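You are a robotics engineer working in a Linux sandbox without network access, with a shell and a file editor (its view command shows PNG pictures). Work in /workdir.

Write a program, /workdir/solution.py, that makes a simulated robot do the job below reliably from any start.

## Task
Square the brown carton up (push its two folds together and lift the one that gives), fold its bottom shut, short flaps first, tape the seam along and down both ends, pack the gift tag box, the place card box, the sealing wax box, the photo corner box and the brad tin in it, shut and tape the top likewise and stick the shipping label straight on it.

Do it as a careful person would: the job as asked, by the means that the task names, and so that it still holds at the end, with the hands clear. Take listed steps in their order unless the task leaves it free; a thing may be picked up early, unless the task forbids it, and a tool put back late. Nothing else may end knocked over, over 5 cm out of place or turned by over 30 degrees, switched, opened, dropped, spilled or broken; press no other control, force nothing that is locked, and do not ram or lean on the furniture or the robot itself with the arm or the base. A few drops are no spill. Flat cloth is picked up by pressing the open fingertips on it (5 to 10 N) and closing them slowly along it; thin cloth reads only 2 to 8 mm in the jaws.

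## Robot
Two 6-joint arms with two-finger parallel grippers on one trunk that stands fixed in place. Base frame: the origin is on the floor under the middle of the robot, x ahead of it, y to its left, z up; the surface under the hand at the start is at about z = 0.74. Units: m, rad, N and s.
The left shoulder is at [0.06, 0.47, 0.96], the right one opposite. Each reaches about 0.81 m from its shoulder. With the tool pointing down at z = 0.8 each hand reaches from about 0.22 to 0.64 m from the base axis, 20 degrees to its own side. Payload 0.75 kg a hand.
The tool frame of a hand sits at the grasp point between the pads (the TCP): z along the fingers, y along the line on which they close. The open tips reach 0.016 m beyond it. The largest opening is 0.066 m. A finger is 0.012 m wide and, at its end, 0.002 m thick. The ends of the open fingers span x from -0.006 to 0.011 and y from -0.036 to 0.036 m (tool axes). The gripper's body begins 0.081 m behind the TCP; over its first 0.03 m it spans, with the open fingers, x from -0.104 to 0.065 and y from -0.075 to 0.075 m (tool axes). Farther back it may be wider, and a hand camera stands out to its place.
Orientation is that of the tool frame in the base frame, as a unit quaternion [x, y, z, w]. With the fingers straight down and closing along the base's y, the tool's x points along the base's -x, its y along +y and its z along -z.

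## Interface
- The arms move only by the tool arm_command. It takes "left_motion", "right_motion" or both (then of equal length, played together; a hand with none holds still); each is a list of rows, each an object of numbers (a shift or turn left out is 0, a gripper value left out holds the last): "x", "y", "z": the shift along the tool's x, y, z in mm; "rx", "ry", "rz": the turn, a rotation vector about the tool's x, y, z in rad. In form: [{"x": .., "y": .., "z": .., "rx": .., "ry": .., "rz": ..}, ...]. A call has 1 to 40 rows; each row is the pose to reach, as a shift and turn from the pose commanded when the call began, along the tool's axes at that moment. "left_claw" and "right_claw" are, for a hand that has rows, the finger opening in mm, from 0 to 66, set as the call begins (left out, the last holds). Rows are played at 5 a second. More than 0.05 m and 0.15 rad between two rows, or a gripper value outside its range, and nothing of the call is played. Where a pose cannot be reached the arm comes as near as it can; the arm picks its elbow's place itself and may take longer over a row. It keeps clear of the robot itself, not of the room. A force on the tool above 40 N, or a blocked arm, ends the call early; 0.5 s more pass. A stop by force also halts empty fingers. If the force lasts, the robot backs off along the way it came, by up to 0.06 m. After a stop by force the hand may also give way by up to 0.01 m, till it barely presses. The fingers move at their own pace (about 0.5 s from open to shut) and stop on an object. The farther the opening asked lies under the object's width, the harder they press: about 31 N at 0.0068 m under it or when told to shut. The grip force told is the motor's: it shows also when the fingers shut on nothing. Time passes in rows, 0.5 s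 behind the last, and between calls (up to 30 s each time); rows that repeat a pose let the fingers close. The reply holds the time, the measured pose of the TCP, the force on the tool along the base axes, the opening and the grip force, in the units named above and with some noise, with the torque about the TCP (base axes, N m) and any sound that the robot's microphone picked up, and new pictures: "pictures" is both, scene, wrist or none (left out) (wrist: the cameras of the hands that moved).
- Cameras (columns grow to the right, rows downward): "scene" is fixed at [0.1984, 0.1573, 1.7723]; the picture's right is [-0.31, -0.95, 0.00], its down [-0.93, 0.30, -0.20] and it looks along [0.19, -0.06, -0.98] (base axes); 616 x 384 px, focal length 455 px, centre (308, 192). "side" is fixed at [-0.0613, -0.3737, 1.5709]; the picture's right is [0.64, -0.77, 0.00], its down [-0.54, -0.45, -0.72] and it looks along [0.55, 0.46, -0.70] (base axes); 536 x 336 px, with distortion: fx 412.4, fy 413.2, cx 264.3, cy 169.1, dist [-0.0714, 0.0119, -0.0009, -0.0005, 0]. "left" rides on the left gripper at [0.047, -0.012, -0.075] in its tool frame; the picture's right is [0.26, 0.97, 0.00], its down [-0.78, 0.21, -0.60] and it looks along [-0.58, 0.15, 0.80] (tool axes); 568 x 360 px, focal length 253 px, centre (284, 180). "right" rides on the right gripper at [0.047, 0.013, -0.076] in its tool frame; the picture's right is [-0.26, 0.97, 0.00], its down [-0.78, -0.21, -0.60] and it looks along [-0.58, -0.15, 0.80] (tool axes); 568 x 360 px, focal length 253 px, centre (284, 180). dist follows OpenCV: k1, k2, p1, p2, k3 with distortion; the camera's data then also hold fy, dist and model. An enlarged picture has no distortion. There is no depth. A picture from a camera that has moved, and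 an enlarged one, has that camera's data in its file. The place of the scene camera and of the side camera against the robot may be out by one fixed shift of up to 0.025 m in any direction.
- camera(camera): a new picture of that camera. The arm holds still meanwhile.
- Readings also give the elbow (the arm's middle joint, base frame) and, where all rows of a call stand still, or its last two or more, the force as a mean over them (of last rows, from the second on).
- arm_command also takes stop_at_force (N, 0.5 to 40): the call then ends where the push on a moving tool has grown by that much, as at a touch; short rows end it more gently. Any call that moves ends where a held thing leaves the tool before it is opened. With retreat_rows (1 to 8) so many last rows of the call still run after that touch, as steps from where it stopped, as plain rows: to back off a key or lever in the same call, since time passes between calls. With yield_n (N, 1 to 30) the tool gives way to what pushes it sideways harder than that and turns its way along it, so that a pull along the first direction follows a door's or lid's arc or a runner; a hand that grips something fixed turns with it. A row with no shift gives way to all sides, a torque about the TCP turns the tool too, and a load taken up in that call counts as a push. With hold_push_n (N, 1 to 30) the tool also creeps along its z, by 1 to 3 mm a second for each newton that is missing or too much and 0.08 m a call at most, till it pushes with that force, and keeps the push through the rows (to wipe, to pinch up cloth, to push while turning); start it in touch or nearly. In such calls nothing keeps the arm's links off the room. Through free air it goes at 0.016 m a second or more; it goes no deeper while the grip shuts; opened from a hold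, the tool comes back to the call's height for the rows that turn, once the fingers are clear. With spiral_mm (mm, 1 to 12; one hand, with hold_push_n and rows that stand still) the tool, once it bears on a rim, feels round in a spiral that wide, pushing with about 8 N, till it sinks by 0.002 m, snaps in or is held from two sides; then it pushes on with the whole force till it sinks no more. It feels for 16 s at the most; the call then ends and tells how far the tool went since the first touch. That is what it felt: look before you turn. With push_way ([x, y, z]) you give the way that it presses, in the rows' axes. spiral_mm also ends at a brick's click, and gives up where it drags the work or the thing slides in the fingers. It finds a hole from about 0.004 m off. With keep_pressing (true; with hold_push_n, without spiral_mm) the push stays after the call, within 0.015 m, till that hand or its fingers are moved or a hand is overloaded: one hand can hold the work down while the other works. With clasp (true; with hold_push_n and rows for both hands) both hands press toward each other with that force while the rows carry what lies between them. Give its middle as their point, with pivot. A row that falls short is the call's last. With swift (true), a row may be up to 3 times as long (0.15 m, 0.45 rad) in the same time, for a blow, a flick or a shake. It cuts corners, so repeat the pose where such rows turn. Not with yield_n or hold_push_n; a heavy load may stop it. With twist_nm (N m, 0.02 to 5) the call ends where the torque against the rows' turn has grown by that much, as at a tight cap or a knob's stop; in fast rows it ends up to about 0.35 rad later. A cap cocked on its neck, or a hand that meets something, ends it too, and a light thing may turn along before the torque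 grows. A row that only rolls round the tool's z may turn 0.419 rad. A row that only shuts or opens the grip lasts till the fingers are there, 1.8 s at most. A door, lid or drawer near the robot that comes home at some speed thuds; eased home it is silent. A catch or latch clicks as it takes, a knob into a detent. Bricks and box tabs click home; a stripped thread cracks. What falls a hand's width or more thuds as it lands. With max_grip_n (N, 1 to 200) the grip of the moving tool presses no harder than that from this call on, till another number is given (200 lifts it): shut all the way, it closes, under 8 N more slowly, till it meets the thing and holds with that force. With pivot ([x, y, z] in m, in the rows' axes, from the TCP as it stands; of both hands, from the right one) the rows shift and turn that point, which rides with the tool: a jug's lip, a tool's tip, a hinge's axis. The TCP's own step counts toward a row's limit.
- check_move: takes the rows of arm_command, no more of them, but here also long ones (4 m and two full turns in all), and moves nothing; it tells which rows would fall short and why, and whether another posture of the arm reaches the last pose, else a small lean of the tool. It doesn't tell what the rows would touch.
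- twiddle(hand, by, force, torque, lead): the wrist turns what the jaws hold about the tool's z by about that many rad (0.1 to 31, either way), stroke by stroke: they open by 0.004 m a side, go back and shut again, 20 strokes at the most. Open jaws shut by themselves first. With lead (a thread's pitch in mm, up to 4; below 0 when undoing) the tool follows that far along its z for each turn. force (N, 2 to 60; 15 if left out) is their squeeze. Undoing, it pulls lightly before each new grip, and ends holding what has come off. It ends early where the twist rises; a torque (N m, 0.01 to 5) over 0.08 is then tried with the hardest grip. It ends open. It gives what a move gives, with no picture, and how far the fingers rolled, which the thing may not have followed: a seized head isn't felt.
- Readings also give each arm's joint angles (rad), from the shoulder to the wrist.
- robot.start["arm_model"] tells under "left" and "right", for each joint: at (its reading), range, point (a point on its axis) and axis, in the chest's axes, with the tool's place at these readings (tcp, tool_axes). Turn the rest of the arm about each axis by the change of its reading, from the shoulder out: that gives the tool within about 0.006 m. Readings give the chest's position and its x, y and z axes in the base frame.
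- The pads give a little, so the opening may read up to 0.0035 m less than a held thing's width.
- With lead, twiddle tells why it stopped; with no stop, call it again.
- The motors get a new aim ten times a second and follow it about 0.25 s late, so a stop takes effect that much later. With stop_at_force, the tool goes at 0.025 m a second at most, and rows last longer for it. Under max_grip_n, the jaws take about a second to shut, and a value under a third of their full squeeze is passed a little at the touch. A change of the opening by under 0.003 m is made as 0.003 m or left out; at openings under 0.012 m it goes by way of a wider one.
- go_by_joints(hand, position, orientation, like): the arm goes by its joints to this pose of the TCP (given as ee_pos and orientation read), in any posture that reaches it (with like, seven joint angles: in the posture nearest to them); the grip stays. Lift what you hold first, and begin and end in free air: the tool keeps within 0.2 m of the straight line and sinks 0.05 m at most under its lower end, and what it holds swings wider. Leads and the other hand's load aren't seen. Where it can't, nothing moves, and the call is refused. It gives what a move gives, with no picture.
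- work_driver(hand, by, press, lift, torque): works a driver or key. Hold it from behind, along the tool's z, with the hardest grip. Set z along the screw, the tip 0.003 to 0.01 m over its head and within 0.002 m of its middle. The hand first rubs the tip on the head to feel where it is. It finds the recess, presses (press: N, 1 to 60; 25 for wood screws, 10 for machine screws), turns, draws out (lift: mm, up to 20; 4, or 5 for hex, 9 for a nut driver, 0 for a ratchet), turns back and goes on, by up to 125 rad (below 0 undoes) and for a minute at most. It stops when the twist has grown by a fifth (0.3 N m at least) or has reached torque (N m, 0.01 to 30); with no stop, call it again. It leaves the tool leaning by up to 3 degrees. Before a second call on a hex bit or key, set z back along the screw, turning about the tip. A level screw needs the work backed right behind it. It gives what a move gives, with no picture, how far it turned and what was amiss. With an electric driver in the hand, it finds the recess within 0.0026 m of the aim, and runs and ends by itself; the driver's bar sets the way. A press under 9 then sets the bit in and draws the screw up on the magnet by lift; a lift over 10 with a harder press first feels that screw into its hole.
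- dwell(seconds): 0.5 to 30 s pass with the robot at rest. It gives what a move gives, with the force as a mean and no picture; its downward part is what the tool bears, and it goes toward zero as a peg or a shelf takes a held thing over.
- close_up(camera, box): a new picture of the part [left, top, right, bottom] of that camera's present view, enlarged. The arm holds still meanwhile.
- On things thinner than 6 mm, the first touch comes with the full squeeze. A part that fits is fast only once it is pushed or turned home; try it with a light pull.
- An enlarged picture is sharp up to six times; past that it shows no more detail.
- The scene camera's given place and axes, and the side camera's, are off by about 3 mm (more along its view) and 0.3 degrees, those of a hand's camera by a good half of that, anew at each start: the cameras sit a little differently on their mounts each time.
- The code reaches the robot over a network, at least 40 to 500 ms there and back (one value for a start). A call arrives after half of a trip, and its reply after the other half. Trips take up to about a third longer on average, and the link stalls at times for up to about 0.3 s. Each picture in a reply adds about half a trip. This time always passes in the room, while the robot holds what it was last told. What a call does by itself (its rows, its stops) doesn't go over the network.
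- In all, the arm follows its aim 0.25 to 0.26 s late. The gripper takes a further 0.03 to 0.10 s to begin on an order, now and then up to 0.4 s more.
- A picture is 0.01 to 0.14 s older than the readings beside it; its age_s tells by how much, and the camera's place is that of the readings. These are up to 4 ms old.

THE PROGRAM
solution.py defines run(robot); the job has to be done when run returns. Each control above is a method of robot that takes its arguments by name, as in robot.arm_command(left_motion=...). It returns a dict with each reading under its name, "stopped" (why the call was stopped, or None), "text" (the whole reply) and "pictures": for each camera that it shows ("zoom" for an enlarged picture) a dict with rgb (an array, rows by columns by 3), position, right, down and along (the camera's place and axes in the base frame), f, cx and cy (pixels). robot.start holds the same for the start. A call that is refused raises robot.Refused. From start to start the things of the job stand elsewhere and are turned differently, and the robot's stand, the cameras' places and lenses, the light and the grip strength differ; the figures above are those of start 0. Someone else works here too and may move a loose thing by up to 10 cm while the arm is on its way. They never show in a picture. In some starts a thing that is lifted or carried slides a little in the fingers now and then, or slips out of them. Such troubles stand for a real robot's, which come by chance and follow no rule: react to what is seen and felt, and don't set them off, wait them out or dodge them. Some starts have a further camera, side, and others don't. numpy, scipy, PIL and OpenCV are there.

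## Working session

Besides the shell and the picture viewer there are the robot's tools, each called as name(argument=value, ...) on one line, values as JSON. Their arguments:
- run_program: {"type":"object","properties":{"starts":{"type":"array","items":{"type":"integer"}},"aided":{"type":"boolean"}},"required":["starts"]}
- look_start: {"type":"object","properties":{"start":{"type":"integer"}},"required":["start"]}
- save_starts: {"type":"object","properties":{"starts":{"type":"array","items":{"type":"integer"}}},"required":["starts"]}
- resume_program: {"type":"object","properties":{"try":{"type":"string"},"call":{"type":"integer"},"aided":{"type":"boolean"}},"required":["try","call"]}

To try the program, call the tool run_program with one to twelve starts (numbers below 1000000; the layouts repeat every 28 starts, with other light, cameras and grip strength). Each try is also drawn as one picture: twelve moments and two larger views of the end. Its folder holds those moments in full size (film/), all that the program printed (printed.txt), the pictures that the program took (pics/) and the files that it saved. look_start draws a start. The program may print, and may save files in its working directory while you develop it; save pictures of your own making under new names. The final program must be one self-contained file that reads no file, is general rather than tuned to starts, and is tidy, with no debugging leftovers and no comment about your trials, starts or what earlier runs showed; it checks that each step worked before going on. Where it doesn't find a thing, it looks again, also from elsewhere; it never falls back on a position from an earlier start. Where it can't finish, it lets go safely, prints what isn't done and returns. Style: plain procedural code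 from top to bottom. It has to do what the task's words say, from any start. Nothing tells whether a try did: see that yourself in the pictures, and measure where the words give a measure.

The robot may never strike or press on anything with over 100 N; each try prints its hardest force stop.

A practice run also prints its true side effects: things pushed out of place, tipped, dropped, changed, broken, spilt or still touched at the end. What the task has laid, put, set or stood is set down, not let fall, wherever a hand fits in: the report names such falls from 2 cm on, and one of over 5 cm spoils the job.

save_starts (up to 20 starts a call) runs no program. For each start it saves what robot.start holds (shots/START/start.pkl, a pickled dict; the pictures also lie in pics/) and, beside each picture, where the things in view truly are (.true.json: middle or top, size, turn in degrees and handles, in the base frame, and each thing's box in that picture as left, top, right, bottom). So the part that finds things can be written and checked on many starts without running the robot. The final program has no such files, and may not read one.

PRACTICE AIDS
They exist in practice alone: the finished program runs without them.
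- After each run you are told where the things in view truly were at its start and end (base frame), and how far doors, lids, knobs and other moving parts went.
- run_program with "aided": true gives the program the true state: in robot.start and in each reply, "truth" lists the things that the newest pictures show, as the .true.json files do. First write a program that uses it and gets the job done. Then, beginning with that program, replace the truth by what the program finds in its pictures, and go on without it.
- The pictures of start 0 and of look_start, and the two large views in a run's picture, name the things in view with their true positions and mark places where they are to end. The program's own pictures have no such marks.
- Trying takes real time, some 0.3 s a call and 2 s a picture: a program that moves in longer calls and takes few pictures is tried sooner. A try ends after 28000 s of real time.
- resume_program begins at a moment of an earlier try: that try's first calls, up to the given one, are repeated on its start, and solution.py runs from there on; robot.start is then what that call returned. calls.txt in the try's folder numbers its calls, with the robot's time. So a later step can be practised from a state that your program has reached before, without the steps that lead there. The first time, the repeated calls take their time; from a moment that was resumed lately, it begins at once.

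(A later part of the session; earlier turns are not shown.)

```bash
cd /workdir; cat src/p3_camera.py
```

```text
# ------------------------------------------------------------------ cameras

CAMERA = {}     # for each camera: the correction of its pose, and its colour balance
MAT_SIZE, MAT_GRID, MAT_TOP = (0.45, 0.6), 0.05, TABLE + 0.0005
MAT_COLOUR = np.array([-0.35, -0.27, np.log(135)])
SURVEY = [[0.6, 0.2, 1.6, 0.0, 1.45, -0.5], [1.2, 0.6, 1.4, -0.8, 1.3, -1.2], [1.0, 0.3, 1.45, 0.4, 1.4, 0.9],
          [0.2, 0.3, 2.1, 2.0, 0.8, 1.4], [1.2, 0.7, 1.3, 2.0, -0.9, 1.3], [0.2, 0.4, 1.9, -1.9, -0.9, -2.3]]


def camera_pose(picture):
    """Where a picture was truly taken from."""
    name, told = picture['camera'], picture['told']
    if name in SIDE:
        q = picture['joints']
        return forward(name, q + ARM[name]['offset']) @ inverse(nominal(name, q)) @ told @ CAMERA[name]['error']
    return told @ CAMERA[name]['error']


def take(name, box=None):
    """A picture from a camera, or an enlarged part of one."""
    if box is None:
        shot = call('camera', camera=name)['pictures'][name]
    else:
        shot = call('close_up', camera=name, box=[int(round(v)) for v in box])['pictures']['zoom']
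    picture = dict(camera=name, rgb=np.asarray(shot['rgb']), f=shot['f'], centre=np.array([shot['cx'], shot['cy']]) - 0.5,
                   told=pose(shot['position'], frame(shot['along'], np.asarray(shot['right']))),
                   joints=joints(name) if name in SIDE else None)
    CAMERA.setdefault(name, dict(error=np.eye(4), balance=None))
    picture['pose'] = camera_pose(picture)
    if box is None:
        CAMERA[name]['whole'] = picture
    return picture


def project(picture, points):
    p = (np.asarray(points, float) - picture['pose'][:3, 3]) @ picture['pose'][:3, :3]
    return picture['centre'] + picture['f'] * p[..., :2] / np.maximum(p[..., 2:], 0.01)


def look_at(points, margin=0.03):
    """An enlarged picture of these points from the scene camera."""
    whole = CAMERA['scene']['whole']
    size = np.array(whole['rgb'].shape[1::-1])
    u = project(whole, points)
    pad = margin * whole['f'] / np.linalg.norm(np.mean(points, 0) - whole['pose'][:3, 3])
    half = size / 2 * np.clip(((np.ptp(u, axis=0) + 2 * pad) / size).max(), 1 / 6, 1)
    middle = np.clip((u.min(0) + u.max(0)) / 2, half, size - half)
    return take('scene', np.r_[middle - half, middle + half])


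def sample(picture, image, points, outside=0):
    """The values of an image at the places where these points show."""
    u = project(picture, points)
    return ndimage.map_coordinates(image, [u[..., 1], u[..., 0]], order=1, cval=outside)


def colours(picture, blur=0.8):
    """Redness and blueness against green, and brightness, as logarithms, with the camera's cast taken out."""
    rgb = np.log(cv2.GaussianBlur(picture['rgb'].astype(np.float32), (0, 0), blur) + 3)
    raw = np.dstack([rgb[..., 0] - rgb[..., 1], rgb[..., 2] - rgb[..., 1], rgb[..., 1]])
    balance = CAMERA[picture['camera']]['balance']
    return np.moveaxis(raw - (0 if balance is None else balance.astype(np.float32)), 2, 0)


def is_mat(picture):
    red, blue, light = colours(picture, 1.5)
    return (red < -0.13) & (red > -0.62) & (blue < -0.11) & (light > 3.3)


def balance_on_mat(pictures):
    CAMERA[pictures[0]['camera']]['balance'] = None
    seen = np.hstack([colours(p, 1.5)[:, ndimage.binary_erosion(is_mat(p), iterations=2)] for p in pictures])
    if seen.shape[1] < 500:
        raise Failed('the cutting mat is not to be seen')
    CAMERA[pictures[0]['camera']]['balance'] = np.median(seen, axis=1) - MAT_COLOUR


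def grid_marks(picture, most=700):
    """Points on the mat's bold lines, as rays in the camera's axes, and the lines' directions there."""
    grey = np.log(picture['rgb'].astype(np.float32).sum(2) + 10)

    def slope(order, sigma=1.0):
        return ndimage.gaussian_filter(grey, sigma, order=order)

    xx, yy, xy = slope((0, 2)), slope((2, 0)), slope((1, 1))
    bend = (xx + yy) / 2 - np.hypot((xx - yy) / 2, xy)
    double = np.where(bend < 0, bend ** 2, 0) * np.exp(1j * np.arctan2(2 * xy, xx - yy))
    along = np.angle(ndimage.gaussian_filter(double.real, 2) + 1j * ndimage.gaussian_filter(double.imag, 2)) / 2
    nx, ny = -np.sin(along), np.cos(along)
    off = -(slope((0, 1)) * nx + slope((1, 0)) * ny) / np.minimum(bend, -1e-6)
    inside = ndimage.binary_erosion(ndimage.binary_closing(is_mat(picture), iterations=2), iterations=3)
    v, u = np.nonzero(inside & (np.abs(off) < 0.6) & (bend < -0.004))
    bold = np.argsort(bend[v, u])[:int(0.35 * len(u))]
    pick = bold[::len(bold) // most + 1]
    v, u = v[pick], u[pick]
    spots = np.c_[u + (off * nx)[v, u], v + (off * ny)[v, u]]
    return (np.c_[(spots - picture['centre']) / picture['f'], np.ones(len(u))],
            np.c_[np.cos(along[v, u]), np.sin(along[v, u]), np.zeros(len(u))])


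def on_mat(picture, rays):
    """Where rays meet the mat, and how far away that is."""
    C = camera_pose(picture)
    d = rays @ C[:3, :3].T
    reach = (C[2, 3] - MAT_TOP) / np.maximum(-d[:, 2], 0.05)
    return C[:2, 3] + d[:, :2] * reach[:, None], reach


def line_slant(picture):
    """For each mark, its line's angle to the nearer axis of the grid, and which coordinate the line fixes."""
    rays, along = picture['marks']
    d = on_mat(picture, rays + 0.002 * along)[0] - on_mat(picture, rays)[0]
    return wrap(np.arctan2(d[:, 1], d[:, 0]), np.pi / 2), (np.abs(d[:, 0]) > np.abs(d[:, 1])).astype(int)


def sort_marks(picture, mat):
    """Keep the marks that run along the grid."""
    slant, axis = line_slant(picture)
    rays = picture['marks'][0]
    keep = (np.abs(slant) < 0.15) & (np.linalg.norm(on_mat(picture, rays)[0] - mat, axis=1) < 0.5)
    picture['lines'] = rays[keep], axis[keep]


def line_phase(picture):
    """Where the lines lie within a square of the grid, in both directions, as sums of complex turns."""
    rays, axis = picture['lines']
    wave = np.exp(2j * np.pi * on_mat(picture, rays)[0] / MAT_GRID)
    return np.array([wave[axis == k, k].sum() for k in (0, 1)])


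def phase_shift(phase):
    return np.angle(phase) / (2 * np.pi) * MAT_GRID


def line_misses(picture, crossing=None):
    """How far each mark is from a line of the grid, in pixels; with no crossing given, only the lines' spacing counts."""
    rays, axis = picture['lines']
    spots, reach = on_mat(picture, rays)
    spots = spots - (phase_shift(line_phase(picture)) if crossing is None else crossing)
    return wrap(spots[np.arange(len(axis)), axis], MAT_GRID) / reach * picture['f']


def adjust(misses, start, spread, softness):
    """Fit values that are known to within spread, heeding no miss that is far over softness."""
    x = start / spread
    for _ in range(4):
        r = misses(x * spread) / softness
        J = np.array([(misses((x + 1e-4 * e) * spread) / softness - r) / 1e-4 for e in np.eye(len(x))]).T
        J[np.abs(J).max(1) > 1e4] = 0
        for _ in range(8):
            weight = 0.2 / (1 + r * r) ** 2
            step = -np.linalg.solve(J.T @ (J * weight[:, None]) + np.eye(len(x)), J.T @ (weight * r) + x)
            x, r = x + step, r + J @ step
    return x * spread


def find_mat(picture):
    xs, ys = np.arange(0, 1.2, 0.005), np.arange(-0.8, 0.8, 0.005)
    green = sample(picture, is_mat(picture).astype(float), corners(xs, ys, (TABLE,))).reshape(len(xs), len(ys))
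    share = ndimage.uniform_filter(green, [round(side / 0.005) for side in MAT_SIZE])
    i, j = np.nonzero(share > share.max() - 0.002)
    return np.array([xs[i].mean(), ys[j].mean()])


def calibrate_arm(hand, views, mat):
    """Find an arm's joint offsets and its stand from its camera's views of the mat. Gives a crossing of the grid."""
    spread = np.array([0.02, 0.008, 0.008, 0.04, 0.04, 0.05] + [0.0012] * 3 + [0.003] * 3 + [0.008, 0.008, 0.002, 0.1, 0.1])
    foot = pose(SHOULDER[hand] - 0.12 * Z)

    def over_views(measure):
        def misses(x):
            ARM[hand]['offset'] = x[:6]
            CAMERA[hand]['error'] = pose(x[6:9], turn_by(x[9:12]))
            MOUNT[hand] = foot @ pose(x[14] * Z, turn_by([x[12], x[13], 0])) @ inverse(foot)
            return np.concatenate([measure(view, x[15:]) for view in views])
        return misses

    x = np.zeros(17)
    for softness in (0.15, 0.05):
        x = adjust(over_views(lambda view, _: line_slant(view)[0]), x, spread, softness)
    for view in views:
        sort_marks(view, mat)
    for softness in (3, 1):
        x = adjust(over_views(lambda view, _: line_misses(view)), x, spread, softness)
    x[15:] = phase_shift(sum(line_phase(view) for view in views))
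    for softness in (6, 2, 0.6, 0.3):
        x = adjust(over_views(line_misses), x, spread, softness)
    over_views(line_misses)(x)
    return x[15:], sum(np.sum(np.abs(line_misses(view, x[15:])) < 1.5) > max(80, 0.45 * len(view['lines'][1])) for view in views)


def calibrate_scene(picture, views, mat, crossing):
    """Find where the scene camera truly is, from the same grid; the mat's outline tells which square is which."""
    spread = np.array([0.02] * 3 + [0.005] * 3)
    told = picture['told'][:3, :3]

    def use(x):
        CAMERA['scene']['error'] = pose(x[:3] @ told, turn_by(x[3:]))
        for seen in [picture, CAMERA['scene']['whole']] + views:
            seen['pose'] = camera_pose(seen)

    def misses(x):
        use(x)
        return line_misses(picture, crossing)

    def phase(height):
        use(np.r_[0, 0, height, 0, 0, 0])
        return line_phase(picture)

    sort_marks(picture, mat)
    height = max(np.arange(-0.04, 0.041, 0.005), key=lambda h: np.abs(phase(h)).sum())
    shift = wrap(crossing - phase_shift(phase(height)), MAT_GRID)
    spots = corners(mat[0] + np.arange(-0.3, 0.3, 0.007), mat[1] + np.arange(-0.38, 0.38, 0.007), (TABLE,))
    near = sum(sample(view, is_mat(view) - 1.0 * (colours(view)[0] > 0.15), spots) for view in views)
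    green = is_mat(picture) - 1.0 * (colours(picture)[0] > 0.15)

    def likeness(x):
        use(x)
        return near @ sample(picture, green, spots)

    squares = corners((-MAT_GRID, 0, MAT_GRID), (-MAT_GRID, 0, MAT_GRID), (0,))
    x = max((np.r_[shift + step[:2], height, 0, 0, 0] for step in squares), key=likeness)
    for softness in (3, 1, 0.5):
        x = adjust(misses, x, spread, softness)
    return np.mean(np.abs(misses(x)) < 1)


def join_arms(crossings):
    """Shift the arms' stands so that both see the grid in the same place."""
    apart = wrap(crossings['left'] - crossings['right'], MAT_GRID)
    for hand, side in SIDE.items():
        MOUNT[hand] = shifted(MOUNT[hand], np.r_[-side * apart / 2, 0])
    return crossings['left'] - apart / 2


def survey(hand, mat, nudge):
    """Calibrate one arm from pictures of the mat."""
    views = []
    for q in SURVEY:
        travel(hand, q + np.array([nudge, 0, 0, 0, 0, nudge]))
        views.append(take(hand))
    park(hand)
    balance_on_mat(views)
    for view in views:
        view['marks'] = grid_marks(view)
    before = ARM[hand]['offset']
    crossing, good = calibrate_arm(hand, views, mat)
    ARM[hand]['q'] = ARM[hand]['q'] + ARM[hand]['offset'] - before
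    return crossing, good, views


def calibrate():
    """Bring both arms and the scene camera into the frame of the cutting mat's grid."""
    BLOCKS['unknown'] = [((0.9, 0, 0), 0.8, 2, 0.82), ((0.95, 0, 0), 0.3, 0.4, 1.05)]
    park()
    whole = take('scene')
    balance_on_mat([whole])
    mat = find_mat(whole)
    picture = look_at(corners(mat[0] + np.array([-0.22, 0.22]), mat[1] + np.array([-0.3, 0.3]), (TABLE,)), 0)
    balance_on_mat([picture])
    picture['marks'] = grid_marks(picture)
    crossings, views = {}, []
    for hand in SIDE:
        for nudge in (0, 0.15, -0.15):
            crossings[hand], good, seen = survey(hand, mat, nudge)
            if good >= 5:
                break
        else:
            raise Failed(f'the {hand} arm could not be calibrated')
        views += seen
    if calibrate_scene(picture, views, mat, join_arms(crossings)) < 0.4:
        raise Failed('the scene camera could not be calibrated')
    STATE['mat'] = find_mat(whole)
```

```bash
cd /workdir; cat src/p4_seeing.py
```

```text
# ------------------------------------------------------------------ seeing

SPOT = {}       # for each thing, where it was last seen: x, y and turn in degrees
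PALETTE = dict(grey=(0.04, -0.08), card=(0.26, -0.4), wood=(0.53, -0.63), orange=(0.45, -1.0), mat=(-0.35, -0.27),
               green=(-0.17, -0.36), pink=(0.21, -0.03), red=(0.85, -0.2), blue=(-0.22, 0.24))
# For each thing to pack: length, width, height and the colours of its box.
ITEMS = {'place card box': (0.095, 0.055, 0.03, 'pink red'), 'gift tag box': (0.09, 0.052, 0.028, 'green mat'),
         'sealing wax box': (0.1, 0.04, 0.024, 'red'), 'photo corner box': (0.06, 0.045, 0.026, 'blue'),
         'brad tin': (0.046, 0.046, 0.022, 'card wood orange')}
TRAY_FLOOR, LABEL_HEIGHT, GUN_MIDDLE = 0.745, 0.815, 0.769
LENGTH, BREADTH, HEIGHT, FLAP = 0.227, 0.153, 0.096, (0.076, 0.072)
# For each way the carton rests: the turn of its axes (length, breadth, toward the open end) and its middle's height.
STANCES = {'lying': (rot(X, -np.pi / 2), TABLE + BREADTH / 2 + 0.001), 'inverted': (np.eye(3), 0.864), 'upright': (np.eye(3), 0.791)}


def share(picture, names):
    """For each pixel, how far it has one of the named colours, from 0 to 1."""
    if 'shares' not in picture:
        red, blue, light = colours(picture)
        far = np.array([(red - r) ** 2 + (blue - b) ** 2 for r, b in PALETTE.values()])
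        weight = np.exp((far.min(0) - far) / 0.015)
        lit = np.clip((light - 3.2) / 0.4, 0, 1)
        shares = picture['shares'] = dict(zip(PALETTE, weight / weight.sum(0) * lit))
        bright = np.clip((light - 4.75) / 0.3, 0, 1)
        shares['white'] = shares['grey'] * bright
        shares['dark'] = 1 - lit + (shares['grey'] + shares['pink']) * (1 - bright)
        shares['pink'] = shares['pink'] * bright
    return sum(picture['shares'][name] for name in names.split())


def clue(picture, names):
    """For each pixel: 1 where it has one of these colours, -1 where it hasn't, 0 where the robot may hide it."""
    return 2 * share(picture, names) - 1 + (0 if 'dark' in names else share(picture, 'dark'))


def paint(picture, parts):
    """An image of which part shows where. A part is (number, points of a convex body); later ones cover earlier ones."""
    image = np.zeros(picture['rgb'].shape[:2], np.uint8)
    for number, points in parts:
        cv2.fillConvexPoly(image, cv2.convexHull(np.round(16 * project(picture, points)).astype(np.int32)), number, shift=4)
    return image


def agreement(picture, parts, clues):
    """How well the parts agree with the clues, one for each number: in sum, and as a mean from -1 to 1."""
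    image = paint(picture, parts)
    u, v, w, h = cv2.boundingRect(image)
    image = image[v:v + h, u:u + w]
    total = sum(float(field[v:v + h, u:u + w][image == k + 1].sum()) for k, field in enumerate(clues))
    return total, total / max(np.count_nonzero(image), 1)


def climb(score, x, steps, rounds=5):
    """Search from x for the highest score, in ever finer steps."""
    x = np.array(x, float)
    best = score(x)
    for moves in (np.diag(steps)[np.flatnonzero(steps)] / 2 ** k for k in range(rounds)):
        for _ in range(15):
            start = x
            for move in list(moves) + [None]:
                for trial in [2 * x - start] if move is None else [x + move, x - move]:
                    value = score(trial)
                    if value > best:
                        best, x = value, trial
                        break
            if x is start:
                break
    return x


def on_plane(picture, pixels, z):
    """The points at this height that show at these pixels."""
    C = picture['pose']
    d = ((np.asarray(pixels) - picture['centre']) / picture['f']) @ C[:3, :2].T + C[:3, 2]
    return C[:3, 3] + d * (z - C[2, 3]) / np.minimum(d[..., 2:], -0.01)


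def scan(picture, model, clues, guess, reach, turns):
    """The place within reach of the guess, and the turn, at which a model agrees best with the clues."""
    found = []
    small = [cv2.resize(field.astype(np.float32), None, fx=0.5, fy=0.5, interpolation=cv2.INTER_AREA) for field in clues]
    z = np.mean(model(guess)[-1][1][:, 2])
    middle = on_plane(picture, np.array(picture['rgb'].shape[1::-1]) / 2, z)
    for turn in turns:
        image = paint(picture, model(np.r_[middle[:2], guess[2] + turn, guess[3:]]))[::2, ::2]
        u, v, w, h = cv2.boundingRect(image)
        anchor = np.clip((project(picture, middle) / 2 - [u, v]).astype(int), 0, [w - 1, h - 1])
        score = sum(cv2.filter2D(field, -1, (image[v:v + h, u:u + w] == k + 1).astype(np.float32), anchor=tuple(anchor.tolist()),
                                 borderType=cv2.BORDER_CONSTANT) for k, field in enumerate(small))
        spots = on_plane(picture, 2 * np.stack(np.indices(score.shape)[::-1], -1), z)[..., :2]
        score[np.linalg.norm(spots - guess[:2], axis=2) > reach] = -1e9
        found.append((score.max(), np.r_[spots.reshape(-1, 2)[score.argmax()], guess[2] + turn, guess[3:]]))
    return max(found, key=lambda option: option[0])[1]


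def disc(x, y, radius, heights):
    return np.array([[x + radius * np.cos(a), y + radius * np.sin(a), z] for a in np.arange(16) * np.pi / 8 for z in heights])


def shape_of(name):
    """A thing's parts in its own frame, and the colours that they show in."""
    if name == 'tape gun':
        return [(1, corners((-0.19, -0.062), (-0.037, -0.017), (0.757, 0.781))), (2, disc(0, 0, 0.053, (0.748, 0.797))),
                (1, disc(0, 0, 0.037, (0.798,)))], ['blue', 'orange wood card']
    if name == 'label':
        return [(1, corners((-0.025, 0.08), (-0.052, 0.052), (LABEL_HEIGHT,))),
                (2, corners((-0.057, 0.057), (-0.038, 0.038), (LABEL_HEIGHT,)))], ['dark', 'white']
    if name == 'stuck label':
        top = STANCES['upright'][1] + HEIGHT / 2 + 0.002
        return [(1, corners((-0.07, 0.07), (-0.051, 0.051), (top,))),
                (2, corners((-0.057, 0.057), (-0.038, 0.038), (top,)))], ['card wood orange', 'white']
    if name == 'tray':
        return [(1, corners((-0.145, 0.145), (-0.1, 0.1), (TABLE, 0.751)))], ['card white pink red blue green']
    length, breadth, height, paints = ITEMS[name]
    a, b, top = length / 2, breadth / 2, TRAY_FLOOR + height
    if length == breadth:
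        return [(1, disc(0, 0, a + 0.01, (top,))), (2, disc(0, 0, a - 0.0055, (top,)))], [paints, 'white']
    return [(1, corners((-a, a), (-b, b), (TRAY_FLOOR, top))),
            (2, corners((0.0065 - a, a - 0.0065), (0.0065 - b, b - 0.0065), (top,)))], [paints, 'white']


def find(name, picture, guess, reach=0.0, swing=0):
    """Where a thing is in a picture, within reach and swing of the guess, and how well it matches there."""
    parts, paints = shape_of(name)
    clues = [clue(picture, names) for names in paints]

    def model(spot):
        return [(number, apply(placed(spot), points)) for number, points in parts]

    if reach:
        guess = scan(picture, model, clues, np.array(guess, float), reach, np.arange(-swing, swing + 1, 8))
    spot = climb(lambda x: agreement(picture, model(x), clues)[0], guess, [0.004, 0.004, 4 * (name != 'brad tin')])
    return spot, agreement(picture, model(spot), clues)[1]


def around(spot, reach, top=0.8):
    return corners(spot[0] + np.array([-reach, reach]), spot[1] + np.array([-reach, reach]), (TABLE, top))


def part_of(spot, x, y, a, b, top, turn=0):
    """A box to keep clear of, given in the frame of a thing."""
    return (*apply(placed(spot), [x, y, 0])[:2], spot[2] + turn), a, b, top


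def remember(name, spot):
    SPOT[name] = np.array(spot, float)
    if name == 'tape gun':
        BLOCKS[name] = [part_of(spot, 0, 0, 0.052, 0.022, 0.802, turn) for turn in (0, 45, 90, 135)] + [
            part_of(spot, -0.126, -0.027, 0.066, 0.012, 0.784), part_of(spot, 0.075, -0.043, 0.045, 0.03, 0.798)]
    elif name == 'label':
        BLOCKS['feeder'] = [part_of(spot, 0.026, 0, 0.062, 0.062, LABEL_HEIGHT)]
    elif name == 'tray':
        BLOCKS[name] = [part_of(spot, 0, 0, 0.145, 0.1, 0.752)]
    else:
        length, breadth, height, _ = ITEMS[name]
        BLOCKS[name] = [part_of(spot, 0, 0, length / 2, breadth / 2, TRAY_FLOOR + height)]


def look_for(name, guess=None, reach=0.13, swing=40):
    """Find a thing with the scene camera: first widely, then close up; if need be once more, with the hands away."""
    guess = SPOT[name] if guess is None else guess
    size = np.abs(np.vstack([points for _, points in shape_of(name)[0]])[:, :2]).max()
    for wider in (0, 0.1):
        spot = find(name, look_at(around(guess, reach + wider + size / 2), 0), guess, reach + wider, swing)[0]
        picture = look_at(np.vstack([apply(placed(spot), points) for _, points in shape_of(name)[0]]), 0.04)
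        spot, match = find(name, picture, spot, 0.03, 8)
        if match > 0.3:
            return remember(name, spot)
        park(*[hand for hand in SIDE if not len(ARM[hand]['held'])])
    raise Failed(f'the {name} is not to be seen')


def apart(a, b):
    """How far two spots are from each other, a degree counting as 2 mm."""
    return np.linalg.norm(np.subtract(a[:2], b[:2])) + 0.002 * abs(a[2] - b[2])


def still_in_view(name, hand):
    """From over a thing, see with the hand's camera whether it has stayed where it was."""
    spot, match = find(name, take(hand), SPOT[name])
    return match > 0 and apart(spot, SPOT[name]) < 0.016


def find_leaflet():
    """Keep clear of the leaflet that stands on the far side of the mat: all that is white there."""
    mat = STATE['mat']
    picture = CAMERA['scene']['whole']
    spots = corners(mat[0] + np.arange(0.05, 0.3, 0.005), mat[1] + np.arange(-0.24, 0.24, 0.005), (TABLE,))
    white = spots[sample(picture, ndimage.minimum_filter(share(picture, 'white'), 3), spots) > 0.5]
    if len(white) < 50:
        return
    near, turn = max((np.percentile((white[:, :2] - mat) @ heading(t)[:2], 0.5), t) for t in range(-30, 31, 3))
    BLOCKS['leaflet'] = [part_of((*mat, turn), near + 0.1 + 0.3 * rise, 0, 0.1, 0.22, TABLE + rise + 0.09) for rise in (0, 0.09, 0.18)]


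def carton_parts(stance, x):
    """The carton's panels. x holds its spot, the angle between its walls and how far each flap of the open end is shut."""
    if stance == 'flat':
        return [(1, apply(placed(x), corners((-0.185, 0.185), (-0.123, 0.123), (TABLE, TABLE + 0.009))))]
    axes, middle = STANCES[stance]
    side = BREADTH * heading(min(x[3], 91) if stance == 'lying' else x[3])
    ring = np.array([-LENGTH * X - side, LENGTH * X - side, LENGTH * X + side, -LENGTH * X + side]) / 2
    T = placed(x, middle - (stance == 'lying') * (BREADTH - side[1]) / 2) @ pose([0, 0, 0], axes)
    panels = []
    for k in range(4):
        edge = ring[[k, (k + 1) % 4]]
        inward = np.cross(Z, unit(edge[1] - edge[0]))
        hinge = edge + 0.004 * unit(edge[1] - edge[0]) * [[1], [-1]]
        panels.append(np.vstack([edge + HEIGHT / 2 * Z, edge - HEIGHT / 2 * Z]))
        for end, angle in ((1, x[4 + k] * DEG), (-1, np.pi / 2 * STATE['taped'])):
            out = FLAP[k % 2] * (end * Z * np.cos(angle) + inward * np.sin(angle))
            panels.append(np.vstack([hinge, hinge + out]) + end * HEIGHT / 2 * Z)
    return [(1, apply(T, panel)) for panel in panels]


def card_clue(picture):
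    """Where a picture shows the carton. Before the mat, all that is brown is taken for it."""
    mat = paint(picture, [(1, corners(*[m + np.array([0.01 - s / 2, s / 2 - 0.01]) for m, s in zip(STATE['mat'], MAT_SIZE)], (TABLE,)))])
    others = paint(picture, [(1, apply(placed(spot), corners((-a - 0.004, a + 0.004), (-b - 0.004, b + 0.004), (TABLE, top))))
                             for name in ('tray', 'tape gun') for spot, a, b, top in BLOCKS.get(name, [])])
    first = CAMERA['scene']['whole']
    behind = sample(first, share(first, 'card'), on_plane(picture, np.stack(np.indices(mat.shape)[::-1], -1), TABLE))
    brown = np.where(mat, share(picture, 'card wood orange'), share(picture, 'card') * (1 - behind) - 0.4 * share(picture, 'wood'))
    return brown * (others == 0) - share(picture, 'mat green blue') - 0.5 * share(picture, 'white')


def fit_carton(pictures, stance, guess, reach, swing):
    """The carton's spot, wall angle and flap angles in these pictures, and how well it matches there: as a mean and in sum."""
    clues = [[card_clue(picture)] for picture in pictures]
    area = sum(np.count_nonzero(paint(picture, carton_parts(stance, guess))) for picture in pictures)
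    spread = np.array([10] + [20] * 4)

    def score(x):
        if abs(x[2] - guess[2]) > swing + 15:
            return -np.inf
        parts = carton_parts(stance, x)
        seen = sum(agreement(picture, parts, fields)[0] for picture, fields in zip(pictures, clues))
        return seen / area - 0.002 * np.sum(((x - guess)[3:] / spread) ** 2)

    x = guess
    if reach:
        x = scan(pictures[0], lambda y: carton_parts(stance, y), clues[0], guess, reach, np.arange(-swing, swing + 1, 6))
    x = climb(score, x, [0.008, 0.008, 4] + [0] * 5, 2)
    x = climb(score, x, [0.004, 0.004, 2] + [8 * (stance != 'flat')] * 5, 4)
    total, match = agreement(pictures[0], carton_parts(stance, x), clues[0])
    return x, match, total


def at(spot, along, across, z):
    """A point given along the carton (to the left), across it (away from the robot) and by its height."""
    return np.r_[spot[:2], z] + along * heading(spot[2]) + across * heading(spot[2] - 90)


def expect_carton(stance, spot, flaps=None, wall=90):
    """Note how the carton rests. Its flaps count from the right-hand wall's end on: long, short, long, short."""
    SPOT['carton'] = np.r_[spot[:3], wall, SPOT['carton'][4:] if flaps is None else flaps]
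    STATE['stance'] = stance
    body = apply(inverse(placed(spot)), np.vstack([points for _, points in carton_parts(stance, SPOT['carton'])]))
    low, high = body.min(0), body.max(0)
    BLOCKS['carton'] = [part_of(spot, *(low + high)[:2] / 2, *(high - low)[:2] / 2, high[2])]


def see_carton(reach=0.12, swing=18, walls=()):
    """Find the carton near where it is expected. Gives its spot, its walls' angle and its flaps' angles."""
    stance, guess = STATE['stance'], SPOT['carton']
    for wider in (0, 0.1):
        picture = look_at(around(guess, 0.14 + reach / 2 + wider, BLOCKS['carton'][0][3]), 0)
        seen, match, _ = max((fit_carton([picture], stance, np.r_[guess[:3], wall, guess[4:]], reach + wider, swing + 300 * wider)
                              for wall in walls or guess[3:4]), key=lambda fit: fit[2])
        if np.linalg.norm((seen - guess)[:2]) > 0.04:
            picture = look_at(around(seen, 0.18, BLOCKS['carton'][0][3]), 0)
            seen, match, _ = fit_carton([picture], stance, np.r_[seen[:4], guess[4:]], 0, 0)
        if match > 0.35:
            expect_carton(stance, seen, wall=seen[3])
            return seen
        park(*[hand for hand in SIDE if not len(ARM[hand]['held'])])
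    raise Failed('the carton is not to be seen')


def look_round():
    """Find all the things of the job."""
    x, y = STATE['mat']
    STATE['taped'] = False
    look_for('tape gun', (x, y - 0.28, 0), 0.2)
    look_for('label', (x - 0.05, y - 0.45, 0), 0.2, 56)
    picture = look_at(around((x - 0.03, y + 0.35), 0.2), 0)
    for name in ITEMS:
        remember(name, find(name, picture, (x - 0.03, y + 0.35, 0), 0.22, 40)[0])
    remember('tray', find('tray', picture, np.r_[np.median([SPOT[name][:2] for name in ITEMS], 0), 0], 0.08, 16)[0])
    find_leaflet()
    del BLOCKS['unknown']
    expect_carton('flat', (x - 0.04, y, 90), np.zeros(4))
    see_carton(0.2, 42)
```

```bash
cd /workdir; cat src/p5_carton.py src/p6_flaps.py
```

```text
# ------------------------------------------------------------------ squaring and turning the carton

PLACE = {}      # where on the table each part of the job is done


def come_near(ways, opening):
    """Bring both hands to the start of their ways, which is in free air."""
    for hand, way in ways.items():
        approach(hand, way)
    jaws(left=opening, right=opening)


def still_there():
    """With the hands near it, see whether the carton has stayed where it was."""
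    before = SPOT['carton']
    return apart(see_carton(), before) < 0.012


def rise(*hands, by=0.1):
    for hand in hands:
        push(hand, np.zeros(3))
    go(**{hand: shifted(aim(hand), by * Z) for hand in hands})


def clasp(spot, across, z, turned, off):
    """Both hands flat on the carton's end walls, so far off them, having turned it away from the robot by so much."""
    a = heading(spot[2])
    forth = rot(a, turned * DEG) @ heading(spot[2] - 90)
    poses = {}
    for hand, side in SIDE.items():
        R = frame(-side * a * np.cos(10 * DEG) + forth * np.sin(10 * DEG), forth)
        poses[hand] = pose(at(spot, side * (LENGTH / 2 + off), across, z) - R @ [-0.004, 0, 0.015], R)
    return poses


def clasp_spare(spot, across, z):
    ways = together([clasp(spot, across, z, 0, 0.02), clasp(spot, across, z, 0, -0.008), clasp(spot, across, 0.915, 90, 0)])
    return min(spare(hand, way, 0.046, ('carton',)) for hand, way in ways.items())


def plan_middle():
    """Choose the place between the tray and the tape gun where the carton is turned over."""
    near = max(STATE['mat'][0] - MAT_SIZE[0] / 2 + 0.08, 0.4)
    spots = [np.array([x, SPOT['tray'][1] - y, 90]) for x in near + np.arange(0, 0.07, 0.02) for y in np.arange(0.24, 0.33, 0.01)]
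    PLACE['middle'] = max(spots, key=lambda spot: clasp_spare(spot, 0, 0.853) - 0.5 * spot[0])


def floor_room(spot):
    """How far the carton would be from the other things if it stood at this spot."""
    a, b = (0.185, 0.123) if STATE['stance'] == 'flat' else (LENGTH / 2, BREADTH / 2)
    return clearance(apply(placed(spot), shell((-a, a), (-b, b), (0.745, 0.746), 0.03)), ('table', 'carton'))


def floor_path(goal):
    """Spots from the carton's place to the goal that keep it clear of the other things."""
    spot, t = SPOT['carton'][:3], np.linspace(0, 1, 9)[:, None]
    paths = [spot + (goal - spot) * np.minimum(1, t * pace) for pace in ([1, 1, 1], [1, 1, 2], [2, 2, 1])]
    return max(paths, key=lambda path: min(0.02, *map(floor_room, path[1:])))


def slide_flat(goal):
    """Press two fingertips on the flat carton and slide it to the goal."""
    path, ways = floor_path(goal), {}
    for hand, side in SIDE.items():
        points = [at(step, 0.07 * side, 0, TABLE + 0.014) for step in path]
        points = [points[0] + 0.06 * Z, points[0] + 0.012 * Z] + points
        ways[hand] = choose(hand, [[touch(p, tool(bearing(points[6] - SHOULDER[hand]) + turn, tilt)) for p in points]
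                                   for tilt in (25, 35, 45) for turn in (0, 20 * side)], 0, ('table', 'carton'))
        approach(hand, ways[hand])
    jaws(left=0, right=0)
    if not still_there():
        return
    go(**{hand: way[1] for hand, way in ways.items()})
    for hand in SIDE:
        push(hand, -6 * Z)
    go(0.008, **{hand: way[2] for hand, way in ways.items()})
    go(0.012, **{hand: way[3:] for hand, way in ways.items()})
    behind = {hand: (aim(hand) - actual(hand))[:3, 3] * [1, 1, 0] for hand in SIDE}
    go(0.012, **{hand: shifted(aim(hand), np.clip(behind[hand], -0.015, 0.015)) for hand in SIDE})
    rise(*SIDE, by=0.08)
    expect_carton('flat', goal)


def fold_tool(spot, hand, tilt, turn=0):
    return tool(spot[2] + 90 + 90 * SIDE[hand] + turn, tilt, -90 * SIDE[hand])


def folds(spot, angle, squeeze=0.0, slid=0.0, height=0.7488):
    """Where the fingertips hold the two folds with the walls at this angle, if they aim into them by squeeze."""
    across, sunk = -0.025 - squeeze / 2, np.interp(angle, (20, 60, 100, 130), (0, 0.005, 0.005, 0))
    low = TABLE + np.interp(angle, (25, 70), (0.0025, 0.0055))
    high = max(height, 0.7435 - sunk + 0.15 * np.sin(angle * DEG))
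    return dict(left=at(spot, 0.18 + slid - squeeze, across, low + squeeze / 5),
                right=at(spot, -0.042 + slid + squeeze - 0.15 * np.cos(angle * DEG), across, high + squeeze / 5))


def fold_ways(spot, hand, angle=0, height=0.7488):
    """Ways for a hand to come down beside its fold."""
    p = folds(spot, angle, -0.012 * (angle > 0), 0, height)[hand] + 0.012 * (hand == 'left') * heading(spot[2])
    return [[tip(p + up * Z, fold_tool(spot, hand, tilt, turn)) for up in (0.08, 0.014, 0)]
            for turn in (0, 15 * SIDE[hand]) for tilt in ((33, 30) if hand == 'left' else (30, 26))]


def fold_room(spot):
    return min(floor_room(spot), *[room(hand, fold_ways(spot, hand)[1][2:], 0, ('table', 'carton')) for hand in SIDE])


def open_out(height):
    """Push the two folds together, lift the right one, which gives, and take it well over the top, as it springs back."""
    spot, start = SPOT['carton'][:3], SPOT['carton'][3] * (STATE['stance'] == 'lying')
    if start:
        spot = np.r_[at(spot, 0.075 * np.cos(start * DEG) - 0.07, 0, 0)[:2], spot[2]]
    a, drift = heading(spot[2]), np.clip(PLACE['middle'][1] - spot[1] - 0.07, -0.06, 0) * (start < 60)
    ways = {hand: choose(hand, fold_ways(spot, hand, start, height), 0, ('table', 'carton'), 0.04) for hand in SIDE}
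    high = choose('right', [[tip(folds(spot, angle, 0, drift)['right'], fold_tool(spot, 'right', 45, turn)) for angle in (90, 140)]
                            for turn in (0, -15, -30)], 0, ('carton',))[0]

    def hands(angles, squeezes):
        stations = []
        for angle, squeeze in np.broadcast(angles, squeezes):
            tips = folds(spot, angle, squeeze / 1000, drift * np.interp(angle, (60, 90), (0, 1)), height)
            lean = between(ways['right'][-1], high, np.interp(angle, (max(start, 30), 130), (0, 1)))
            stations.append(dict(left=tip(tips['left'], ways['left'][-1][:3, :3]), right=tip(tips['right'], lean[:3, :3])))
        return together(stations)

    def span():
        return np.linalg.norm(apply(actual('left'), FINGERTIP) - apply(actual('right'), FINGERTIP))

    approach('left', ways['left'])
    approach('right', ways['right'] + hands([90, 140], 0)['right'])
    jaws(left=0, right=0)
    if not still_there():
        return
    go(0.015, **{hand: way[1] for hand, way in ways.items()})
    let_down(0.005, **{hand: way[2] for hand, way in ways.items()})
    if not start:
        go(0.004, left=hands([0], 4)['left'])
        go(0.005, **hands([0], 14))
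        flat = span()
        go(0.01, **hands([4, 6, 8, 10, 12, 15, 18, 21, 25], [15, 16, 17, 18, 18, 15, 12, 10, 8]))
        if not 0.004 < flat - span() < 0.015:
            go(0.01, **hands([15, 8, 3, 0, 0], [10, 10, 10, 6, -3]))
            return rise(*SIDE, by=0.08)
    go(0.012, **hands(np.r_[np.arange(start or 29, 94, 3), 95], 4))
    go(0.02, left=[shifted(aim('left'), 0.01 * a + 0.03 * Z), shifted(aim('left'), 0.14 * a + 0.18 * Z)])
    go(0.015, right=hands([*range(100, 141, 5), 140, *range(135, 94, -5)], 2)['right']
       + [shifted(hands([92], 0)['right'][0], 0.05 * Z - 0.02 * a)])
    expect_carton('lying', np.r_[at(spot, 0.06 + drift, 0, 0)[:2], spot[2]], wall=80)


def square_up():
    plan_middle()
    x = PLACE['middle'][0]
    goal = max((np.array([x, y, 90]) for y in SPOT['tray'][1] - np.arange(0.3, 0.37, 0.005)),
               key=lambda spot: fold_room(spot) + 0.1 * floor_room(spot))
    for height in (0.7488, 0.7488, 0.7503, 0.7473, 0.7488, 0.7515, 0.746):
        for _ in range(4 * (STATE['stance'] == 'flat')):
            if apart(SPOT['carton'], goal) < 0.02 and fold_room(SPOT['carton']) > min(0.005, fold_room(goal) - 0.002):
                break
            slide_flat(goal)
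            see_carton()
        open_out(height)
        park()
        if STATE['stance'] == 'flat':
            see_carton()
            continue
        seen = see_carton(walls=(80, 55, 30, 8))
        if seen[3] > 70:
            return
        if seen[3] < 10:
            expect_carton('flat', seen)
            see_carton()
    raise Failed('the carton did not open out')


def turn_over(across, z, goal, goal_z, top):
    """Clasp the carton by its end walls and give it a quarter turn. The goal is where the clasped points end up."""
    for _ in range(3):
        spot = SPOT['carton'][:3]
        start = np.r_[at(spot, 0, across, 0)[:2], spot[2]]
        stations = [clasp(start, 0, z + 0.12, 0, 0.04), clasp(start, 0, z, 0, 0.024), clasp(start, 0, z, 0, -0.008),
                    clasp(start, 0, top, 0, -0.008)]
        stations += [clasp(start + (goal - start) * t / 90, 0, top, t, -0.008) for t in range(5, 91, 5)]
        stations += [clasp(goal, 0, goal_z, 90, -0.008), clasp(goal, 0, goal_z, 90, 0.025), clasp(goal, 0, goal_z + 0.13, 90, 0.04)]
        come_near(together(stations), 0.046)
        if still_there():
            break
    go(**stations[1])
    settle(*SIDE)
    go(0.005, **stations[2])
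    go(0.015, **together(stations[3:-3]))
    go(0.008, **together(stations[-3:-1]))
    go(**stations[-1])
    park()


def stand_on_top():
    goal = PLACE['middle']
    turn_over(0, 0.853, goal + [0.025, 0, 0], 0.864, 0.92)
    expect_carton('inverted', goal - [0.01, 0, 0])
    see_carton()


def swinging_ways(hand, spot, end, line, reach, count=2):
    """Ways for shut fingertips to meet a wall at its middle, take it round from one spot to the other, and leave it."""
    side = SIDE[hand]
    stations = [(0, 0.02, 0.05), (0, 0.02, 0), *[(t, -0.008, 0) for t in np.linspace(0, 1, count)], (1, 0.02, 0), (1, 0.02, 0.05)]

    def fingers(t, off, up, tilt, follow):
        now = line + t * (end[2] - spot[2])
        p = on_top(spot + t * (end - spot), 0, 0, up - 0.022) + side * (reach + off) * heading(now)
        return tip(p, tool(follow * (now - 90) - 90 * side, tilt))

    return [[fingers(*station, tilt, follow) for station in stations] for follow in (0.5, 0.3) for tilt in (45, 38, 55)]


def best_stroke(goal):
    """How much nearer to the goal one stroke brings the carton, the line of the fingertips, its turn, and their reach."""
    spot, strokes = SPOT['carton'][:3], []
    for quarter, reach in ((0, LENGTH / 2), (90, BREADTH / 2)):
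        line = (spot[2] + quarter) % 180
        turn = np.clip(line + goal[2] - spot[2], 36, 144) - line
        along = heading(line + turn)
        end = spot + along * (along @ (goal - spot)) + turn * Z
        strokes.append(((apart(spot, goal) - apart(end, goal)) * (abs(line - 90) < 60), line, turn, reach))
    return max(strokes)


def swing_to(goal):
    """Take the shut carton between two fingertips and turn it, stroke by stroke, until it stands at the goal."""
    for _ in range(8):
        spot = SPOT['carton'][:3]
        gain, line, turn, reach = best_stroke(goal)
        if gain < 0.009:
            return
        end = np.r_[goal[:2], spot[2] + turn]
        ways = {hand: choose(hand, swinging_ways(hand, spot, end, line, reach, 19), 0, ('carton',)) for hand in SIDE}
        come_near(ways, 0)
        if not still_there():
            continue
        go(**{hand: way[1] for hand, way in ways.items()})
        go(0.006, **{hand: way[2] for hand, way in ways.items()})
        go(0.012, **{hand: way[3:] for hand, way in ways.items()})
        expect_carton(STATE['stance'], end)
        see_carton()
    raise Failed('the carton could not be turned round')


def stand_upright():
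    goal = PLACE['middle']
    swing_to(goal)
    turn_over(-0.03, 0.864, goal + [0.02, 0, 0], 0.8465, 0.915)
    STATE['taped'] = True
    expect_carton('lying', goal + [0.02, 0, 0], np.zeros(4))
    see_carton()
    turn_over(-0.033, 0.851, goal + [0.0325, 0, 0], 0.824, 0.9)
    expect_carton('upright', goal)
    see_carton()


# ------------------------------------------------------------------ folding the flaps

def on_top(spot, along, across, up):
    """A point given along and across the carton, and by its height over the shut flaps."""
    return at(spot, along, across, STANCES[STATE['stance']][1] + 0.0495 + up)


def drag_way(path):
    """The left hand pinches the near long flap, takes the carton along the path and leaves it."""
    way = [tip(on_top(spot, 0.02, -0.075, 0.045), tool(spot[2] + 180, 45)) for spot in path]
    return [shifted(way[0], 0.07 * Z)] + way + [shifted(way[-1], 0.07 * Z)]


def drag_to(goal):
    for _ in range(5):
        if apart(SPOT['carton'], goal) < 0.018:
            return
        way = drag_way(floor_path(goal))
        approach('left', way, 0.04)
        if not still_there():
            continue
        go(0.015, left=way[1])
        settle('left')
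        jaws(left=0)
        go(0.01, 0.05, left=way[2:-1])
        settle('left')
        jaws(left=0.03)
        go(0.02, left=way[-1])
        expect_carton(STATE['stance'], goal)
        park('left')
        see_carton()
    raise Failed('the carton could not be moved to where it is taped')


def crease_ways(spot, hand):
    """Ways for a hand to fold its short flap in with one finger, until both fingers stand astride the end wall."""
    arc = np.arange(0, 131, 10) * DEG
    inner = [(0.16, 0.11), (0.135, 0.04), *zip(0.11 - 0.042 * np.sin(arc) + 0.008 * np.cos(arc), 0.042 * np.cos(arc)),
             (0.075, -0.029), (0.075, 0.11)]
    return [[tip(on_top(spot, SIDE[hand] * (along + 0.033), 0.01 + 0.001 * tilt, up), tool(spot[2] - 90, tilt))
             for along, up in inner] for tilt in (10, 18, 25)]


def fold_short_flaps():
    """Fold both short flaps in and crease them against the end walls, so that they stay down."""
    for _ in range(3):
        ways = {hand: choose(hand, crease_ways(SPOT['carton'], hand), 0.066, ('carton',)) for hand in SIDE}
        come_near(ways, 0.066)
        if still_there():
            break
    go(0.02, **{hand: way[1] for hand, way in ways.items()})
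    go(0.009, **{hand: way[2:-1] for hand, way in ways.items()})
    settle(*SIDE)
    jaws(left=0.016, right=0.016)
    jaws(left=0.011, right=0.011)
    jaws(left=0.066, right=0.066)
    go(0.02, **{hand: way[-1] for hand, way in ways.items()})
    expect_carton(STATE['stance'], SPOT['carton'], SPOT['carton'][4:] * [1, 0, 1, 0] + [0, 90, 0, 90])


def long_flap_way(spot, hand, angles):
    """A fingertip on a long flap, the left hand's on the far one, as it goes through these angles."""
    side, arc = SIDE[hand], np.array(angles) * DEG
    outer = [(0.12, 0.12), (0.1, 0.058), *zip(0.075 - 0.058 * np.sin(arc) + 0.004 * np.cos(arc), 0.058 * np.cos(arc) + 0.004 * np.sin(arc))]
    return [tip(on_top(spot, 0, side * across, up), tool(spot[2] + 25 + 90 * side, 48)) for across, up in outer]


def fold_long_flaps():
    """Fold both long flaps down together. Tells whether they went all the way."""
    for _ in range(3):
        ways = {hand: long_flap_way(SPOT['carton'], hand, range(0, 96, 5)) for hand in SIDE}
        come_near(ways, 0)
        if still_there():
            break
    go(0.02, **{hand: way[1] for hand, way in ways.items()})
    go(0.01, **{hand: way[2:] for hand, way in ways.items()})
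    short = max(gap(actual(hand), aim(hand))[0] for hand in SIDE)
    go(0.02, **{hand: way[-3:5:-2] + way[:1] for hand, way in ways.items()})
    expect_carton(STATE['stance'], SPOT['carton'], [45, 90, 45, 90])
    park()
    return short < 0.014 and see_carton()[[4, 6]].min() > 28


def fold_shut():
    plan_taping()
    drag_to(PLACE['taping'])
    for _ in range(3):
        fold_short_flaps()
        park()
        see_carton()
        if fold_long_flaps():
            return
    raise Failed('the flaps do not go down')
```

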